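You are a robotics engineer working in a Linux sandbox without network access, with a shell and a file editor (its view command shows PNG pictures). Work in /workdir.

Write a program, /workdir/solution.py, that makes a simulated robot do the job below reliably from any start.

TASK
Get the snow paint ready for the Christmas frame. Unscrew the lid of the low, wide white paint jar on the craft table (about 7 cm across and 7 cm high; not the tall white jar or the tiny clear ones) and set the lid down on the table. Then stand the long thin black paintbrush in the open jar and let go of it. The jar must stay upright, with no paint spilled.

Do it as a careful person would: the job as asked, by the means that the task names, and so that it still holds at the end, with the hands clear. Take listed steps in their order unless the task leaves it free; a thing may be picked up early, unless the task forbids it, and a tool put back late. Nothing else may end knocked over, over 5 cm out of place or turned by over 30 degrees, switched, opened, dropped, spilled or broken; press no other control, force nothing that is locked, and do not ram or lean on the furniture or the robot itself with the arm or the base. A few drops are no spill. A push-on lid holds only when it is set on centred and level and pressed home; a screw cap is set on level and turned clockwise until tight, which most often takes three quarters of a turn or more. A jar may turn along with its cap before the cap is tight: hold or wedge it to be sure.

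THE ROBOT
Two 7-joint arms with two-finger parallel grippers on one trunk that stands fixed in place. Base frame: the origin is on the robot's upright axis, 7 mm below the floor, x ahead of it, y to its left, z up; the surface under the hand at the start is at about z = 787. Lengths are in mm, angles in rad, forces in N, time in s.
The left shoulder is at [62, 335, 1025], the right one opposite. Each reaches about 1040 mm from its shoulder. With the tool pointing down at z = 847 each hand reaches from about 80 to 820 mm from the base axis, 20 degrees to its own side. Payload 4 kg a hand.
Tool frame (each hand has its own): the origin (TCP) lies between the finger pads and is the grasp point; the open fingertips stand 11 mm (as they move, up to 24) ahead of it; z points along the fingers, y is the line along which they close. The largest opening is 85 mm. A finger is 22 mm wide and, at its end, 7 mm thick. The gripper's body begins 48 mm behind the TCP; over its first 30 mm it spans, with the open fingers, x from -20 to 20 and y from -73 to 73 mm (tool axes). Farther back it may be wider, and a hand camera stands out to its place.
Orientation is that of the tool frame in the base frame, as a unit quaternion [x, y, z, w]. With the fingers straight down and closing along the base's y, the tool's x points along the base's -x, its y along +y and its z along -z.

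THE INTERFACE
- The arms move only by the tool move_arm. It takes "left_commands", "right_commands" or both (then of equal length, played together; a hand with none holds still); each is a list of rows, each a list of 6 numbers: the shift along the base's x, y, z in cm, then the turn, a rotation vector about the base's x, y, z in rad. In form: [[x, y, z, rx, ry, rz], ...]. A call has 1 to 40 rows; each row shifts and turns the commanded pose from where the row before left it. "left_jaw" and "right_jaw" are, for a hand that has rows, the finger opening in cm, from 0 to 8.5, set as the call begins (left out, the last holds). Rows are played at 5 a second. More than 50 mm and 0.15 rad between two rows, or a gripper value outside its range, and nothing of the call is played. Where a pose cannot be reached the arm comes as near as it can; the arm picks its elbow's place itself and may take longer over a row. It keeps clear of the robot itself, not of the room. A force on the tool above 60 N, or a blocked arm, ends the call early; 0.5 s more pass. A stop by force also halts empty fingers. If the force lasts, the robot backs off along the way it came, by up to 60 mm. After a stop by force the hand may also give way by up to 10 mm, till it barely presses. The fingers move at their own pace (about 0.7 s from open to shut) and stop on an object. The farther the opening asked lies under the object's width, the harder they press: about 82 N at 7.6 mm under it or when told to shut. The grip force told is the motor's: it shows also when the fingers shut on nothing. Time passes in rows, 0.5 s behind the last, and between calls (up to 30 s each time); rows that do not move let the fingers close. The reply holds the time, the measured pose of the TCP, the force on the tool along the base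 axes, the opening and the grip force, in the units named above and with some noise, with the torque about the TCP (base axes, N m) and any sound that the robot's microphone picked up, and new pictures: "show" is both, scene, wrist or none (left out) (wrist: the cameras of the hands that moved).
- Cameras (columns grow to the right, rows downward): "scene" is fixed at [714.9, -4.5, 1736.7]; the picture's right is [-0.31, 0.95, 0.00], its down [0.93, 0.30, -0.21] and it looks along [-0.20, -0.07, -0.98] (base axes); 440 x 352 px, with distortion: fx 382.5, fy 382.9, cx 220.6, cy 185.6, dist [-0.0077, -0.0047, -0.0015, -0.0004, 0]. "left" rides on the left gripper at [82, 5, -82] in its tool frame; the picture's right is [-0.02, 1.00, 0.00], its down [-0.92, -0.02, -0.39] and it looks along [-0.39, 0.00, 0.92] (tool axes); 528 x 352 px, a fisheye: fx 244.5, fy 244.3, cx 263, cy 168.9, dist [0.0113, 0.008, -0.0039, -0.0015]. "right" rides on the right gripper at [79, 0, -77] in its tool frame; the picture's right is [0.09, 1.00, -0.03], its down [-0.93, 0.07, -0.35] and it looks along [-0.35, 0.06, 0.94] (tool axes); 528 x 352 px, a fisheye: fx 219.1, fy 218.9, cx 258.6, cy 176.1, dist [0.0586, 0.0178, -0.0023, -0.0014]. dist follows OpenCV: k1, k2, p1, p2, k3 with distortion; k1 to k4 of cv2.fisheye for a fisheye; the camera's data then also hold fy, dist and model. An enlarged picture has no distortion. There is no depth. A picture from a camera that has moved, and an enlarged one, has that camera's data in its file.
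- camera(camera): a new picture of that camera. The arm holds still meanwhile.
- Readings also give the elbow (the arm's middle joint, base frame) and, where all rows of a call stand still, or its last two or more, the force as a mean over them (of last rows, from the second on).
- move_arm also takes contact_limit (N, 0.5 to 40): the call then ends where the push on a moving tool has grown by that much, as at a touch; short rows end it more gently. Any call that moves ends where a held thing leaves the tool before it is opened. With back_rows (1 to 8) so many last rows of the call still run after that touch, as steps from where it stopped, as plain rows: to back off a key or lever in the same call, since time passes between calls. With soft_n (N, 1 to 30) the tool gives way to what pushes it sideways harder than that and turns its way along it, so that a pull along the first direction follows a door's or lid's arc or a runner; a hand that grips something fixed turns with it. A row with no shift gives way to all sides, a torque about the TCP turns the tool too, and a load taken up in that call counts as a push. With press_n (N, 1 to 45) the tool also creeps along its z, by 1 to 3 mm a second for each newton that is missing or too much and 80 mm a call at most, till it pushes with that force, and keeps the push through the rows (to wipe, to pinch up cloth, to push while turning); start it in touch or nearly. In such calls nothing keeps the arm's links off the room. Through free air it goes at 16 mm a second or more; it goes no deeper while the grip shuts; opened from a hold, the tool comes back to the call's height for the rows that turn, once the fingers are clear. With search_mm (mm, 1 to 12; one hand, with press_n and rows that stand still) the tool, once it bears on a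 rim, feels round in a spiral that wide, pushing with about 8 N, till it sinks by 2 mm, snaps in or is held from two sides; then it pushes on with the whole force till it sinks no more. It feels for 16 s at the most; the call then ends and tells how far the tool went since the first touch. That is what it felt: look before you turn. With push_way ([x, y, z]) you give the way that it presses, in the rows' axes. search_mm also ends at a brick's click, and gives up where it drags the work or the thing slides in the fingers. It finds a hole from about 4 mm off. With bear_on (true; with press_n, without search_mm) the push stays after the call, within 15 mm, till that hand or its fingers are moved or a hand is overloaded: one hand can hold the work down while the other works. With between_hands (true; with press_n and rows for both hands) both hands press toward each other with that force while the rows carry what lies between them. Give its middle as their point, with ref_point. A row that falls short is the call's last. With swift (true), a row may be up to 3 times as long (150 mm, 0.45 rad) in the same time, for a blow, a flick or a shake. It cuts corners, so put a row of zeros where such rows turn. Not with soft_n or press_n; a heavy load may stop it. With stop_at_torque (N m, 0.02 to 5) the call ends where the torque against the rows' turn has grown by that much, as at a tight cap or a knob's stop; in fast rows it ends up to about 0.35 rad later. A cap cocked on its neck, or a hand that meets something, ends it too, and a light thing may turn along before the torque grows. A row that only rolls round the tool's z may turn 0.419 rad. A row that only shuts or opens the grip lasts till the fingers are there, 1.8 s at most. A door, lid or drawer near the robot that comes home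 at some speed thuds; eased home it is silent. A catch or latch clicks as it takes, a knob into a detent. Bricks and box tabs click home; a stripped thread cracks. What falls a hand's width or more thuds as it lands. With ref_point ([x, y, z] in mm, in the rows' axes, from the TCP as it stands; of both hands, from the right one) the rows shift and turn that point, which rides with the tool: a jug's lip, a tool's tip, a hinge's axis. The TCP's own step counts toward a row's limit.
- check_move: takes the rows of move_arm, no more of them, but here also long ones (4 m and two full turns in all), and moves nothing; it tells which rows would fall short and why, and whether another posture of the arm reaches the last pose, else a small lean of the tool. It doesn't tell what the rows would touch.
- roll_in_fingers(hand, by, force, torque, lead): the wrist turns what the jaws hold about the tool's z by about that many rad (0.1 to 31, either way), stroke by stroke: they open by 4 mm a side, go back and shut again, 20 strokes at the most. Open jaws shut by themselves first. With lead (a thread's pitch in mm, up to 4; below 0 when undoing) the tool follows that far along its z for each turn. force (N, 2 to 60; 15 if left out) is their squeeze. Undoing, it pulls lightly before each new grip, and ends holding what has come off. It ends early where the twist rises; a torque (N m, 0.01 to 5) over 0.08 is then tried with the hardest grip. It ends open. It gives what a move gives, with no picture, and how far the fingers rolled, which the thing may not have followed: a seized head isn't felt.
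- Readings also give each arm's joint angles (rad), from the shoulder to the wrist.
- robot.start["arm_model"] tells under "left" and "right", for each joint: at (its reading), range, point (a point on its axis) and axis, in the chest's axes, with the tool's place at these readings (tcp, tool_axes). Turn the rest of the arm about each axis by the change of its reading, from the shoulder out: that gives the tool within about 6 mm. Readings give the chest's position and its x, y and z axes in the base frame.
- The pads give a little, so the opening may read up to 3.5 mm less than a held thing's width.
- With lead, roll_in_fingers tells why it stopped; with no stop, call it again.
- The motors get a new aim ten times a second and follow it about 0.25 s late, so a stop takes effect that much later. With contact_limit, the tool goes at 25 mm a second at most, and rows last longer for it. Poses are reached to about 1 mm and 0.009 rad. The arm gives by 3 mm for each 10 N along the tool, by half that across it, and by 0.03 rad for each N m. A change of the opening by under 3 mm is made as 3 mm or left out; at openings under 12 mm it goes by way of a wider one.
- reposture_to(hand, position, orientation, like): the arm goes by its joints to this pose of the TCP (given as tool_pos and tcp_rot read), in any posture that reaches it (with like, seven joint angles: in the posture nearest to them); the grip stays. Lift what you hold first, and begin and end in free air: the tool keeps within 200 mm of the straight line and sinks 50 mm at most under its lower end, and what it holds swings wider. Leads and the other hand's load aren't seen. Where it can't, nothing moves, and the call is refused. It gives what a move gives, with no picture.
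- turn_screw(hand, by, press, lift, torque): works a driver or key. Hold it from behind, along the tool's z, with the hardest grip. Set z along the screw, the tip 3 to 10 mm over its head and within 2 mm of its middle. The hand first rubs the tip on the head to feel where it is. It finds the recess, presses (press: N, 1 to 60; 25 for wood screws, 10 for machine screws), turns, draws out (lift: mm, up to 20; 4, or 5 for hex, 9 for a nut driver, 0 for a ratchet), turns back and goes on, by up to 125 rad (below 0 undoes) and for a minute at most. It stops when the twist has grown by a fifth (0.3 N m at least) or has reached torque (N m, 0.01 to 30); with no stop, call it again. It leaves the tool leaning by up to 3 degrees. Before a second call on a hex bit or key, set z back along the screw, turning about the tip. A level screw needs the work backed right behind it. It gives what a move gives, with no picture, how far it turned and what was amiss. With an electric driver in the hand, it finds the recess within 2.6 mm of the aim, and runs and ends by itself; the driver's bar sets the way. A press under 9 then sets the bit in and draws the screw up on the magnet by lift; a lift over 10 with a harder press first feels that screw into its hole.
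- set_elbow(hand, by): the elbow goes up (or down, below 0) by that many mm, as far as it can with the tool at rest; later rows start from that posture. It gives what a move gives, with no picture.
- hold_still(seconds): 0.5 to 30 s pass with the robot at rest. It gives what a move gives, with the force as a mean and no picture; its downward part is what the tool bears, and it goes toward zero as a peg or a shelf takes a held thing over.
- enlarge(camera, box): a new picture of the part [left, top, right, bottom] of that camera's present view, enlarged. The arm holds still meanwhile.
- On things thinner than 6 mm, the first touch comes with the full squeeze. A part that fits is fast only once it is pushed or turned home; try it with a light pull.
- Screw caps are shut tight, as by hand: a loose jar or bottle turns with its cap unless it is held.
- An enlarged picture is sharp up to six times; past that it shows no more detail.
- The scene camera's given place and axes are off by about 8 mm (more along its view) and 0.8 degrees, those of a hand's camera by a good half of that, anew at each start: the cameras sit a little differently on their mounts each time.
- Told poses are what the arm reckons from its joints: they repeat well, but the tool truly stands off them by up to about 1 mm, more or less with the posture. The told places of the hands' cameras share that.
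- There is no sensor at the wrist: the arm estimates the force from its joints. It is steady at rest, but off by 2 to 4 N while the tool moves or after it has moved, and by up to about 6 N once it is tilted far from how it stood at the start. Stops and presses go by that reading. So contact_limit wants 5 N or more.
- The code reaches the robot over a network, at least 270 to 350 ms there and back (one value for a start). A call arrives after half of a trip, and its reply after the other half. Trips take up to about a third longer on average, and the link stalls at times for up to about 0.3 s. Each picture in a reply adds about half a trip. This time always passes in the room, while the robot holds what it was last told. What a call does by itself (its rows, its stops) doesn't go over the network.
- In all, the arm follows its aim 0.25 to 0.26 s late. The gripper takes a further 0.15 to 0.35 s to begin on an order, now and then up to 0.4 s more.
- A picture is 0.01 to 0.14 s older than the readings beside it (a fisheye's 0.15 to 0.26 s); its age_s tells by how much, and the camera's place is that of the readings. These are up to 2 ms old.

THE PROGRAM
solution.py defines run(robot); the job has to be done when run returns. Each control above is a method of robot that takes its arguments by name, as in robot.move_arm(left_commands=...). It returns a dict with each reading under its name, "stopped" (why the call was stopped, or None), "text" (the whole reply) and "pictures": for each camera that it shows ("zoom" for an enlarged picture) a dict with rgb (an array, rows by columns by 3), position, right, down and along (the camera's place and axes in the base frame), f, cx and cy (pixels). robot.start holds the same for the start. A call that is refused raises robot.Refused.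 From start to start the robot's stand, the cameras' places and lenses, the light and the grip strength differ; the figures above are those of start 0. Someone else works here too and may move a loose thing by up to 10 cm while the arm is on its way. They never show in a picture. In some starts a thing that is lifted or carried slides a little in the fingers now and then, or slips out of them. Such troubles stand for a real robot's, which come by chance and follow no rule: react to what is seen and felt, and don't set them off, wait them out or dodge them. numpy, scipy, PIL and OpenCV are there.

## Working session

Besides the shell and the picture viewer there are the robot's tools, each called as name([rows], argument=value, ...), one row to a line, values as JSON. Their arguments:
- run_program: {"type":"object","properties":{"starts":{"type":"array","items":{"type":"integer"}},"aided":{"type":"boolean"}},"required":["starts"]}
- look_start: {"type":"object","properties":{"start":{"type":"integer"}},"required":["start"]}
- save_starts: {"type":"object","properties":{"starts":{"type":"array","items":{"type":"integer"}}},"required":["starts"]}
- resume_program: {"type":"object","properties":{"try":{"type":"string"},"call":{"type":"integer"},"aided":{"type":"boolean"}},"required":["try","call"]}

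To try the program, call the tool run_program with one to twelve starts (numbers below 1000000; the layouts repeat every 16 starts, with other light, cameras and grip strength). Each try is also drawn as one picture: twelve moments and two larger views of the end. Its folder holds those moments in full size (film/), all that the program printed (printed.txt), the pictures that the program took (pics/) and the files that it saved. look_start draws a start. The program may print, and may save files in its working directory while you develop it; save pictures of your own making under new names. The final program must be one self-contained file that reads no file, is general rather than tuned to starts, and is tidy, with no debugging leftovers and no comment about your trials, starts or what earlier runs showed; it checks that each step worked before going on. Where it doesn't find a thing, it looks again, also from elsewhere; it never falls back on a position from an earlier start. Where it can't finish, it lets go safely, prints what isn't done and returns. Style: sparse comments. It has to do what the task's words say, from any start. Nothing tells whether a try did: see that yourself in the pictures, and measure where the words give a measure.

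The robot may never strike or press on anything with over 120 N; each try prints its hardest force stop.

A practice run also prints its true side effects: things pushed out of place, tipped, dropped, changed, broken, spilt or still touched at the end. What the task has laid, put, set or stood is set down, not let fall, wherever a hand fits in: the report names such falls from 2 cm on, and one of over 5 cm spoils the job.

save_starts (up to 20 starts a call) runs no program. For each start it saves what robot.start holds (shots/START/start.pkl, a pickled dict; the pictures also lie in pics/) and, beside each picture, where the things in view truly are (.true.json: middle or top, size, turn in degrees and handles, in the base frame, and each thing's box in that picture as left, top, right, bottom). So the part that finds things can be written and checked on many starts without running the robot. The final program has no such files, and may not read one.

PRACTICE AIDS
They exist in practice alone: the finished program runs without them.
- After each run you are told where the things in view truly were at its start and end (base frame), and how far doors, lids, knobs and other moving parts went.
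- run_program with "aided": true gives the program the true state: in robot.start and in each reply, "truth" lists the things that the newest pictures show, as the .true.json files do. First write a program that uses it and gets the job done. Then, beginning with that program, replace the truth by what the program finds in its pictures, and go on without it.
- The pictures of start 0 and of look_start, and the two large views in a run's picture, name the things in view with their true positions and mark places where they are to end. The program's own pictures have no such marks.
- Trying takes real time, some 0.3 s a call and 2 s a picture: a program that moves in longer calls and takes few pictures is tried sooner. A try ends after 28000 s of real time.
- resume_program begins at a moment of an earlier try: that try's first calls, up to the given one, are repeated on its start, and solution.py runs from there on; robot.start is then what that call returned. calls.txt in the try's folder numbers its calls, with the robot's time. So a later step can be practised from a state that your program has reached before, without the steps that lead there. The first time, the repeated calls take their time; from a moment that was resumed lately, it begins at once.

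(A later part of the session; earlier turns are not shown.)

run_program(starts=[20000,21009,22018,23027,24036,25045,26054,27063,28072,29081,30090,31099])

```text
start 20000: the program ran to its end; ended at 188 s after 100 calls; force stops 0; side effects: none; picture: runs/045_start20000/film.png
truly, at the start (base frame, mm): snow paint jar middle [584.0, -137.0, 816.0], turned -105.0 degrees; fine paintbrush middle [786.0, 32.0, 791.0], turned 17.0 degrees; snow paint jar lid middle [584.0, -137.0, 846.0], turned -105.0 degrees; clear wrapper middle [725.0, 60.0, 793.0], its own corners [[691.0, 67.0, 788.0], [696.0, 42.0, 788.0], [757.0, 59.0, 788.0], [755.0, 74.0, 788.0]], 72% lying open; soft dusting brush middle [599.0, -309.0, 793.0], turned -94.0 degrees; fox card middle [697.0, 350.0, 788.0], turned -83.0 degrees
truly, at the end (base frame, mm): snow paint jar middle [583.0, -138.0, 816.0], turned -106.0 degrees; fine paintbrush middle [553.0, -126.0, 859.0], turned -22.0 degrees; fox card middle [697.0, 350.0, 788.0], turned -83.0 degrees; clear wrapper middle [725.0, 60.0, 793.0], its own corners [[691.0, 67.0, 788.0], [696.0, 42.0, 788.0], [757.0, 59.0, 788.0], [755.0, 74.0, 788.0]], 72% lying open; snow paint jar lid middle [475.0, -179.0, 795.0], turned -65.0 degrees; frosted paper sprig middle [774.0, 385.0, 788.0], turned 40.0 degrees; soft dusting brush middle [599.0, -309.0, 793.0], turned -94.0 degrees; paper deer cutout middle [795.0, 365.0, 788.0], turned 18.0 degrees; Christmas frame middle [859.0, 198.0, 802.0], turned -92.0 degrees; paper hat cutout middle [753.0, 465.0, 788.0], turned 96.0 degrees; paper leaf middle [827.0, 380.0, 788.0], turned -135.0 degrees; flat paintbrush middle [672.0, -322.0, 792.0], turned -87.0 degrees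; paper leaf middle [825.0, 406.0, 788.0], turned -41.0 degrees; paper baubles cutout middle [802.0, 440.0, 789.0], turned -136.0 degrees; paper leaf sprig middle [856.0, 369.0, 788.0], turned -74.0 degrees; paste spatula middle [805.0, -27.0, 795.0], turned -152.0 degrees
Done: the lid lies on the table and the brush stands in the jar.

start 21009: the program ran to its end; ended at 186 s after 100 calls; force stops 0; side effects: none; picture: runs/045_start21009/film.png
truly, at the start (base frame, mm): snow paint jar middle [565.0, -51.0, 799.0], turned -100.0 degrees; fine paintbrush middle [749.0, 135.0, 774.0], turned 25.0 degrees; snow paint jar lid middle [565.0, -51.0, 829.0], turned -100.0 degrees; soft dusting brush middle [587.0, -210.0, 776.0], turned -79.0 degrees; flat paintbrush middle [650.0, -226.0, 775.0], turned -88.0 degrees; clear wrapper middle [685.0, 154.0, 776.0], its own corners [[651.0, 157.0, 771.0], [660.0, 133.0, 771.0], [718.0, 158.0, 771.0], [713.0, 173.0, 771.0]], 72% lying open; small sorting dish middle [709.0, -59.0, 784.0], turned -39.0 degrees
truly, at the end (base frame, mm): snow paint jar middle [565.0, -51.0, 799.0], turned -100.0 degrees; fine paintbrush middle [534.0, -44.0, 842.0], turned -13.0 degrees; fox card middle [599.0, 470.0, 771.0], turned -4.0 degrees; clear wrapper middle [685.0, 154.0, 776.0], its own corners [[651.0, 157.0, 771.0], [660.0, 133.0, 771.0], [718.0, 158.0, 771.0], [713.0, 173.0, 771.0]], 72% lying open; frosted paper sprig middle [690.0, 484.0, 771.0], turned 48.0 degrees; paper deer cutout middle [714.0, 466.0, 771.0], turned 26.0 degrees; Christmas frame middle [800.0, 309.0, 785.0], turned -84.0 degrees; paper leaf middle [744.0, 485.0, 771.0], turned -127.0 degrees; paper hat cutout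 middle [659.0, 560.0, 771.0], turned 104.0 degrees; soft dusting brush middle [587.0, -210.0, 776.0], turned -79.0 degrees; paper leaf middle [738.0, 512.0, 771.0], turned -33.0 degrees; paper baubles cutout middle [711.0, 541.0, 772.0], turned -128.0 degrees; paper leaf sprig middle [774.0, 479.0, 771.0], turned -66.0 degrees; snow paint jar lid middle [465.0, -113.0, 778.0], turned -59.0 degrees; plywood sledge shape middle [694.0, 575.0, 773.0], turned 72.0 degrees; paper snowball cutout middle [729.0, 554.0, 771.0], turned 14.0 degrees
Done: the lid lies on the table and the brush stands in the jar.

start 22018: the program ran to its end; ended at 202 s after 106 calls; force stops 0; side effects: none; picture: runs/045_start22018/film.png
truly, at the start (base frame, mm): snow paint jar middle [545.0, -193.0, 803.0], turned -97.0 degrees; fine paintbrush middle [755.0, -8.0, 778.0], turned 17.0 degrees; snow paint jar lid middle [545.0, -193.0, 833.0], turned -97.0 degrees; soft dusting brush middle [543.0, -357.0, 780.0], turned -73.0 degrees; flat paintbrush middle [630.0, -348.0, 779.0], turned -88.0 degrees; small sorting dish middle [754.0, -293.0, 787.0], turned -36.0 degrees; sponge middle [729.0, -427.0, 791.0]; paste spatula middle [774.0, -67.0, 782.0], turned -152.0 degrees; clear wrapper middle [693.0, 19.0, 780.0], its own corners [[660.0, 27.0, 775.0], [665.0, 2.0, 775.0], [726.0, 19.0, 775.0], [723.0, 34.0, 775.0]], 72% lying open
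truly, at the end (base frame, mm): snow paint jar middle [545.0, -193.0, 803.0], turned -96.0 degrees; fine paintbrush middle [514.0, -180.0, 847.0], turned -25.0 degrees; fox card middle [681.0, 330.0, 775.0], turned 117.0 degrees; snow paint jar lid middle [433.0, -229.0, 783.0], turned -48.0 degrees; clear wrapper middle [693.0, 19.0, 780.0], its own corners [[660.0, 27.0, 775.0], [665.0, 2.0, 775.0], [726.0, 19.0, 775.0], [723.0, 34.0, 775.0]], 72% lying open; soft dusting brush middle [543.0, -357.0, 780.0], turned -73.0 degrees; frosted paper sprig middle [742.0, 345.0, 775.0], turned 40.0 degrees; paper deer cutout middle [763.0, 325.0, 776.0], turned 18.0 degrees; flat paintbrush middle [630.0, -348.0, 779.0], turned -88.0 degrees; Christmas frame middle [828.0, 157.0, 789.0], turned -92.0 degrees; paper hat cutout middle [721.0, 425.0, 776.0], turned 96.0 degrees; paper leaf middle [795.0, 340.0, 775.0], turned -134.0 degrees; paste spatula middle [774.0, -67.0, 782.0], turned -152.0 degrees; paper leaf middle [794.0, 366.0, 775.0], turned -41.0 degrees; paper baubles cutout middle [770.0, 399.0, 776.0], turned -136.0 degrees; paper leaf sprig middle [825.0, 329.0, 775.0], turned -74.0 degrees
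Done: the lid lies on the table and the brush stands in the jar.

start 23027: the program ran to its end; ended at 187 s after 100 calls; force stops 0; side effects: none; picture: runs/045_start23027/film.png
truly, at the start (base frame, mm): snow paint jar middle [601.0, -104.0, 813.0], turned -113.0 degrees; fine paintbrush middle [795.0, 68.0, 788.0], turned 17.0 degrees; snow paint jar lid middle [601.0, -104.0, 843.0], turned -113.0 degrees; clear wrapper middle [734.0, 95.0, 790.0], its own corners [[700.0, 102.0, 785.0], [706.0, 78.0, 785.0], [767.0, 95.0, 785.0], [764.0, 110.0, 785.0]], 72% lying open; soft dusting brush middle [592.0, -293.0, 790.0], turned -49.0 degrees
truly, at the end (base frame, mm): snow paint jar middle [601.0, -104.0, 813.0], turned -113.0 degrees; fine paintbrush middle [570.0, -94.0, 856.0], turned -20.0 degrees; fox card middle [699.0, 423.0, 785.0], turned -41.0 degrees; clear wrapper middle [734.0, 95.0, 790.0], its own corners [[700.0, 102.0, 785.0], [706.0, 78.0, 785.0], [767.0, 95.0, 785.0], [764.0, 110.0, 785.0]], 72% lying open; frosted paper sprig middle [782.0, 421.0, 785.0], turned 40.0 degrees; paper deer cutout middle [803.0, 401.0, 786.0], turned 18.0 degrees; snow paint jar lid middle [492.0, -151.0, 793.0], turned -71.0 degrees; soft dusting brush middle [592.0, -293.0, 790.0], turned -49.0 degrees; Christmas frame middle [868.0, 234.0, 799.0], turned -92.0 degrees; paper hat cutout middle [761.0, 501.0, 786.0], turned 96.0 degrees; paper leaf middle [833.0, 442.0, 785.0], turned -41.0 degrees; paper baubles cutout middle [810.0, 475.0, 786.0], turned -136.0 degrees; paper leaf sprig middle [865.0, 405.0, 785.0], turned -74.0 degrees; flat paintbrush middle [680.0, -264.0, 789.0], turned -81.0 degrees; paste spatula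 middle [815.0, 9.0, 792.0], turned -152.0 degrees; snow flake jar lid middle [884.0, 416.0, 791.0], turned -153.0 degrees
Done: the lid lies on the table and the brush stands in the jar.

start 24036: the program ran to its end; ended at 190 s after 100 calls; force stops 0; side effects: none; picture: runs/045_start24036/film.png
truly, at the start (base frame, mm): snow paint jar middle [613.0, -130.0, 817.0], turned -94.0 degrees; fine paintbrush middle [803.0, 41.0, 792.0], turned 22.0 degrees; snow paint jar lid middle [613.0, -130.0, 847.0], turned -94.0 degrees; soft dusting brush middle [622.0, -334.0, 794.0], turned -51.0 degrees; flat paintbrush middle [667.0, -277.0, 793.0], turned -54.0 degrees
truly, at the end (base frame, mm): snow paint jar middle [612.0, -130.0, 817.0], turned -95.0 degrees; fine paintbrush middle [579.0, -120.0, 861.0], turned -17.0 degrees; fox card middle [718.0, 353.0, 789.0], turned -100.0 degrees; clear wrapper middle [740.0, 63.0, 794.0], its own corners [[706.0, 68.0, 789.0], [713.0, 43.0, 789.0], [773.0, 66.0, 789.0], [769.0, 80.0, 789.0]], 72% lying open; frosted paper sprig middle [761.0, 392.0, 789.0], turned 45.0 degrees; paper deer cutout middle [784.0, 373.0, 790.0], turned 23.0 degrees; snow paint jar lid middle [504.0, -175.0, 797.0], turned -54.0 degrees; Christmas frame middle [862.0, 212.0, 803.0], turned -87.0 degrees; paper hat cutout middle [734.0, 470.0, 790.0], turned 101.0 degrees; paper leaf middle [811.0, 418.0, 789.0], turned -36.0 degrees; soft dusting brush middle [622.0, -334.0, 794.0], turned -51.0 degrees; paper baubles cutout middle [785.0, 448.0, 790.0], turned -131.0 degrees; paper leaf sprig middle [845.0, 383.0, 789.0], turned -69.0 degrees; plywood sledge shape middle [769.0, 484.0, 791.0], turned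 69.0 degrees; paper poinsettia middle [773.0, 486.0, 789.0], turned 62.0 degrees; paper snowball cutout middle [803.0, 460.0, 789.0], turned 11.0 degrees
Done: the lid lies on the table and the brush stands in the jar.

start 25045: the program ran to its end; ended at 199 s after 100 calls; force stops 0; side effects: none; picture: runs/045_start25045/film.png
truly, at the start (base frame, mm): snow paint jar middle [577.0, -66.0, 806.0], turned -89.0 degrees; fine paintbrush middle [774.0, 149.0, 781.0], turned 24.0 degrees; snow paint jar lid middle [577.0, -66.0, 836.0], turned -89.0 degrees; soft dusting brush middle [616.0, -233.0, 783.0], turned -75.0 degrees; flat paintbrush middle [683.0, -212.0, 782.0], turned -88.0 degrees; sponge middle [784.0, -331.0, 794.0]; small sorting dish middle [781.0, -125.0, 790.0], turned -47.0 degrees; clear wrapper middle [710.0, 169.0, 783.0], its own corners [[676.0, 172.0, 778.0], [684.0, 148.0, 778.0], [742.0, 172.0, 778.0], [738.0, 187.0, 778.0]], 72% lying open
truly, at the end (base frame, mm): snow paint jar middle [577.0, -67.0, 806.0], turned -89.0 degrees; fine paintbrush middle [545.0, -60.0, 849.0], turned -15.0 degrees; clear wrapper middle [710.0, 169.0, 783.0], its own corners [[676.0, 172.0, 778.0], [684.0, 148.0, 778.0], [742.0, 172.0, 778.0], [738.0, 187.0, 778.0]], 72% lying open; fox card middle [680.0, 496.0, 778.0], turned 172.0 degrees; paper deer cutout middle [745.0, 480.0, 779.0], turned 24.0 degrees; Christmas frame middle [828.0, 321.0, 792.0], turned -85.0 degrees; snow paint jar lid middle [476.0, -122.0, 786.0], turned -47.0 degrees; soft dusting brush middle [616.0, -233.0, 783.0], turned -75.0 degrees; paste spatula middle [800.0, 92.0, 785.0], turned -146.0 degrees; flat paintbrush middle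 [683.0, -212.0, 782.0], turned -88.0 degrees; sponge middle [784.0, -331.0, 794.0]; holly leaf middle [946.0, 136.0, 780.0], turned -89.0 degrees; small sorting dish middle [781.0, -125.0, 790.0], turned -47.0 degrees
Done: the lid lies on the table and the brush stands in the jar.

start 26054: the program ran to its end; ended at 191 s after 100 calls; force stops 0; side effects: none; picture: runs/045_start26054/film.png
truly, at the start (base frame, mm): snow paint jar middle [582.0, -87.0, 808.0], turned -102.0 degrees; fine paintbrush middle [750.0, 157.0, 783.0], turned 29.0 degrees; snow paint jar lid middle [582.0, -87.0, 838.0], turned -102.0 degrees; flat paintbrush middle [694.0, -165.0, 784.0], turned -71.0 degrees; soft dusting brush middle [678.0, -261.0, 785.0], turned -71.0 degrees; clear wrapper middle [685.0, 172.0, 785.0], its own corners [[651.0, 172.0, 780.0], [661.0, 149.0, 780.0], [717.0, 178.0, 780.0], [711.0, 192.0, 780.0]], 72% lying open
truly, at the end (base frame, mm): snow paint jar middle [582.0, -88.0, 808.0], turned -103.0 degrees; fine paintbrush middle [551.0, -79.0, 851.0], turned -18.0 degrees; clear wrapper middle [685.0, 172.0, 785.0], its own corners [[651.0, 172.0, 780.0], [661.0, 149.0, 780.0], [717.0, 178.0, 780.0], [711.0, 192.0, 780.0]], 72% lying open; Christmas frame middle [789.0, 334.0, 794.0], turned -80.0 degrees; paste spatula middle [781.0, 104.0, 787.0], turned -141.0 degrees; snow paint jar lid middle [477.0, -140.0, 788.0], turned -62.0 degrees; soft dusting brush middle [678.0, -261.0, 785.0], turned -71.0 degrees; flat paintbrush middle [694.0, -165.0, 784.0], turned -71.0 degrees; holly leaf middle [923.0, 160.0, 782.0], turned -84.0 degrees; small sorting dish middle [778.0, -42.0, 793.0], turned -131.0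 degrees; snow flake jar middle [954.0, 307.0, 800.0], turned -84.0 degrees; small pine cone middle [938.0, 128.0, 789.0], turned -84.0 degrees; craft glue tube middle [925.0, 95.0, 789.0], turned 98.0 degrees; sponge middle [820.0, -274.0, 796.0]
Done: the lid lies on the table and the brush stands in the jar.

start 27063: the program ran to its end; ended at 188 s after 100 calls; force stops 0; side effects: none; picture: runs/045_start27063/film.png
truly, at the start (base frame, mm): snow paint jar middle [574.0, -53.0, 815.0], turned -81.0 degrees; fine paintbrush middle [762.0, 177.0, 790.0], turned 25.0 degrees; snow paint jar lid middle [574.0, -53.0, 845.0], turned -81.0 degrees
truly, at the end (base frame, mm): snow paint jar middle [573.0, -53.0, 815.0], turned -82.0 degrees; fine paintbrush middle [541.0, -46.0, 859.0], turned -14.0 degrees; clear wrapper middle [698.0, 196.0, 792.0], its own corners [[664.0, 199.0, 787.0], [672.0, 175.0, 787.0], [730.0, 200.0, 787.0], [726.0, 215.0, 788.0]], 72% lying open; Christmas frame middle [812.0, 351.0, 801.0], turned -84.0 degrees; paper deer cutout middle [725.0, 508.0, 788.0], turned 26.0 degrees; fox card middle [673.0, 548.0, 788.0], turned -35.0 degrees; frosted paper sprig middle [702.0, 525.0, 787.0], turned 48.0 degrees; snow paint jar lid middle [469.0, -112.0, 795.0], turned -41.0 degrees; paste spatula middle [790.0, 122.0, 794.0], turned -144.0 degrees; paper leaf middle [755.0, 527.0, 788.0], turned -127.0 degrees; soft dusting brush middle [644.0, -252.0, 792.0], turned -89.0 degrees; paper hat cutout middle [670.0, 601.0, 788.0], turned 104.0 degrees; paper leaf middle [750.0, 553.0, 788.0], turned -33.0 degrees; paper baubles cutout middle [722.0, 583.0, 788.0], turned -128.0 degrees; plywood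 sledge shape middle [705.0, 617.0, 790.0], turned 72.0 degrees; paper poinsettia middle [708.0, 620.0, 787.0], turned 65.0 degrees
Done: the lid lies on the table and the brush stands in the jar.

start 28072: the program ran to its end; ended at 186 s after 100 calls; force stops 0; side effects: none; picture: runs/045_start28072/film.png
truly, at the start (base frame, mm): snow paint jar middle [640.0, -113.0, 814.0], turned -80.0 degrees; fine paintbrush middle [824.0, 65.0, 788.0], turned 22.0 degrees; snow paint jar lid middle [640.0, -113.0, 843.0], turned -80.0 degrees; soft dusting brush middle [650.0, -295.0, 791.0], turned -101.0 degrees
truly, at the end (base frame, mm): snow paint jar middle [638.0, -114.0, 814.0], turned -80.0 degrees; fine paintbrush middle [607.0, -103.0, 857.0], turned -23.0 degrees; clear wrapper middle [761.0, 87.0, 790.0], its own corners [[727.0, 92.0, 785.0], [734.0, 67.0, 785.0], [794.0, 90.0, 785.0], [790.0, 104.0, 786.0]], 72% lying open; Christmas frame middle [884.0, 236.0, 800.0], turned -87.0 degrees; snow paint jar lid middle [531.0, -159.0, 793.0], turned -40.0 degrees; soft dusting brush middle [650.0, -295.0, 791.0], turned -101.0 degrees; paste spatula middle [849.0, 8.0, 792.0], turned -147.0 degrees; flat paintbrush middle [742.0, -248.0, 790.0], turned -75.0 degrees; small sorting dish middle [803.0, -110.0, 798.0], turned -134.0 degrees; snow flake jar middle [1044.0, 189.0, 805.0], turned -91.0 degrees
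Done: the lid lies on the table and the brush stands in the jar.

start 29081: the program ran to its end; ended at 189 s after 100 calls; force stops 0; side effects: none; picture: runs/045_start29081/film.png
truly, at the start (base frame, mm): snow paint jar middle [640.0, -107.0, 800.0], turned -77.0 degrees; fine paintbrush middle [793.0, 138.0, 775.0], turned 29.0 degrees; snow paint jar lid middle [640.0, -107.0, 830.0], turned -77.0 degrees; soft dusting brush middle [715.0, -279.0, 777.0], turned -77.0 degrees; flat paintbrush middle [752.0, -227.0, 776.0], turned -75.0 degrees
truly, at the end (base frame, mm): snow paint jar middle [641.0, -107.0, 800.0], turned -77.0 degrees; fine paintbrush middle [610.0, -95.0, 843.0], turned -22.0 degrees; clear wrapper middle [727.0, 153.0, 777.0], its own corners [[693.0, 153.0, 772.0], [703.0, 130.0, 772.0], [759.0, 159.0, 772.0], [754.0, 173.0, 772.0]], 72% lying open; fox card middle [643.0, 421.0, 772.0], turned -78.0 degrees; Christmas frame middle [832.0, 315.0, 786.0], turned -80.0 degrees; paper deer cutout middle [735.0, 466.0, 772.0], turned 29.0 degrees; frosted paper sprig middle [711.0, 482.0, 772.0], turned 51.0 degrees; paste spatula middle [823.0, 84.0, 779.0], turned -141.0 degrees; paper leaf middle [764.0, 487.0, 772.0], turned -123.0 degrees; snow paint jar lid middle [531.0, -150.0, 779.0], turned -35.0 degrees; paper leaf sprig middle [795.0, 483.0, 772.0], turned -63.0 degrees; paper leaf middle [757.0, 513.0, 772.0], turned -30.0 degrees; paper hat cutout middle [675.0, 556.0, 772.0], turned 107.0 degrees; paper baubles cutout middle [727.0, 541.0, 773.0], turned -125.0 degrees; snow flake jar lid middle [812.0, 497.0, 778.0], turned -142.0 degrees; paper snowball cutout middle [745.0, 554.0,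 772.0], turned 17.0 degrees
Done: the lid lies on the table and the brush stands in the jar.

start 30090: the program ran to its end; ended at 191 s after 100 calls; force stops 0; side effects: none; picture: runs/045_start30090/film.png
truly, at the start (base frame, mm): snow paint jar middle [660.0, -124.0, 799.0], turned -94.0 degrees; fine paintbrush middle [852.0, 82.0, 773.0], turned 18.0 degrees; snow paint jar lid middle [660.0, -124.0, 829.0], turned -94.0 degrees
truly, at the end (base frame, mm): snow paint jar middle [659.0, -124.0, 799.0], turned -95.0 degrees; fine paintbrush middle [628.0, -113.0, 842.0], turned -20.0 degrees; clear wrapper middle [790.0, 108.0, 776.0], its own corners [[756.0, 115.0, 770.0], [762.0, 90.0, 770.0], [823.0, 108.0, 770.0], [820.0, 123.0, 771.0]], 72% lying open; snow paint jar lid middle [551.0, -165.0, 778.0], turned -55.0 degrees; Christmas frame middle [922.0, 248.0, 785.0], turned -91.0 degrees; paste spatula middle [872.0, 23.0, 777.0], turned -151.0 degrees; soft dusting brush middle [676.0, -313.0, 776.0], turned -71.0 degrees; small sorting dish middle [801.0, -104.0, 783.0], turned -109.0 degrees; sponge middle [777.0, -378.0, 786.0]; flat paintbrush middle [771.0, -210.0, 775.0], turned -144.0 degrees; holly leaf middle [1022.0, 52.0, 773.0], turned -95.0 degrees
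Done: the lid lies on the table and the brush stands in the jar.

start 31099: the program ran to its end; ended at 200 s after 100 calls; force stops 0; side effects: none; picture: runs/045_start31099/film.png
truly, at the start (base frame, mm): snow paint jar middle [585.0, -64.0, 809.0], turned -90.0 degrees; fine paintbrush middle [752.0, 160.0, 784.0], turned 26.0 degrees; snow paint jar lid middle [585.0, -64.0, 839.0], turned -90.0 degrees; soft dusting brush middle [611.0, -225.0, 786.0], turned -55.0 degrees; flat paintbrush middle [665.0, -216.0, 785.0], turned -58.0 degrees
truly, at the end (base frame, mm): snow paint jar middle [582.0, -64.0, 809.0], turned -89.0 degrees; fine paintbrush middle [551.0, -57.0, 852.0], turned -15.0 degrees; clear wrapper middle [688.0, 178.0, 786.0], its own corners [[654.0, 180.0, 781.0], [663.0, 156.0, 781.0], [720.0, 183.0, 781.0], [715.0, 197.0, 781.0]], 72% lying open; fox card middle [633.0, 476.0, 782.0], turned -69.0 degrees; Christmas frame middle [800.0, 334.0, 795.0], turned -83.0 degrees; paper deer cutout middle [712.0, 490.0, 782.0], turned 26.0 degrees; paste spatula middle [780.0, 105.0, 788.0], turned -144.0 degrees; snow paint jar lid middle [483.0, -120.0, 789.0], turned -46.0 degrees; soft dusting brush middle [611.0, -225.0, 786.0], turned -55.0 degrees; flat paintbrush middle [665.0, -216.0, 785.0], turned -58.0 degrees; holly leaf middle [925.0, 153.0, 783.0], turned -87.0 degrees; snow flake jar middle [963.0, 298.0, 801.0], turned -87.0 degrees; sponge middle [796.0, -309.0, 797.0]; small pine cone middle [939.0, 120.0, 790.0], turned -87.0 degrees; small sorting dish middle [750.0, -98.0, 794.0], turned -125.0 degrees; craft glue tube middle [923.0, 89.0, 790.0], turned 94.0 degrees
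Done: the lid lies on the table and the brush stands in the jar.
```

```bash
cd /workdir && for r in 045_start22018 045_start20000; do awk '{printf "%s", substr($4,1,2)=="mo"?"m":(substr($4,1,2)=="ca"?"c":(substr($4,1,2)=="en"?"e":"["$4"]"))}' runs/$r/calls.txt; echo; done; sed -n '25,62p' runs/045_start22018/calls.txt | tr '\n' ';'; python3 - <<'E'
from PIL import Image, ImageDraw
import glob
rs=sorted(glob.glob('runs/045_*'))
S=330
im=Image.new('RGB',(4*S,3*S))
for i,r in enumerate(rs):
    fs=sorted(glob.glob(r+'/pics/*.png'))
    k=max(j for j,f in enumerate(fs) if 'left' in f)
    f=fs[k+1] if 'zoom' in fs[k+1] else fs[k]
    p=Image.open(f).convert('RGB').resize((S,S)); ImageDraw.Draw(p).text((4,4),r[9:],fill=(255,255,0)); im.paste(p,(i%4*S,i//4*S))
im.save('v/m.png')
E
```

```text
ccccecece[reposture_to]m[reposture_to]mcccecemmmcecemccemmmmmmmmmmmmmmmmmmmmmmmmccmmmmmmmmcccce[check_move]mcemcmmmmcmmmcececemmcecemmmcecececm
ccc[reposture_to]m[reposture_to]mcccecemmmcecemccemmmmmmmmmmmmmmmmmmmmmmmmccmmmmmmmmcccce[check_move]mcemcmmmmcmmmcececemmcecemmmcecececm
25 53.2 s camera;26 53.8 s enlarge;27 58.5 s move_arm;28 58.9 s camera;29 59.5 s camera;30 60.2 s enlarge;31 62.1 s move_arm;32 63.9 s move_arm;33 66.0 s move_arm;34 68.2 s move_arm;35 69.9 s move_arm;36 73.0 s move_arm;37 74.7 s move_arm;38 76.0 s move_arm;39 79.5 s move_arm;40 83.3 s move_arm;41 85.0 s move_arm;42 86.5 s move_arm;43 90.1 s move_arm;44 93.8 s move_arm;45 95.5 s move_arm;46 96.8 s move_arm;47 100.4 s move_arm;48 104.0 s move_arm;49 105.8 s move_arm;50 107.1 s move_arm;51 110.7 s move_arm;52 114.6 s move_arm;53 116.3 s move_arm;54 117.9 s move_arm;55 118.3 s camera;56 118.9 s camera;57 121.1 s move_arm;58 123.0 s move_arm;59 125.8 s move_arm;60 127.8 s move_arm;61 131.1 s move_arm;62 134.1 s move_arm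;
```

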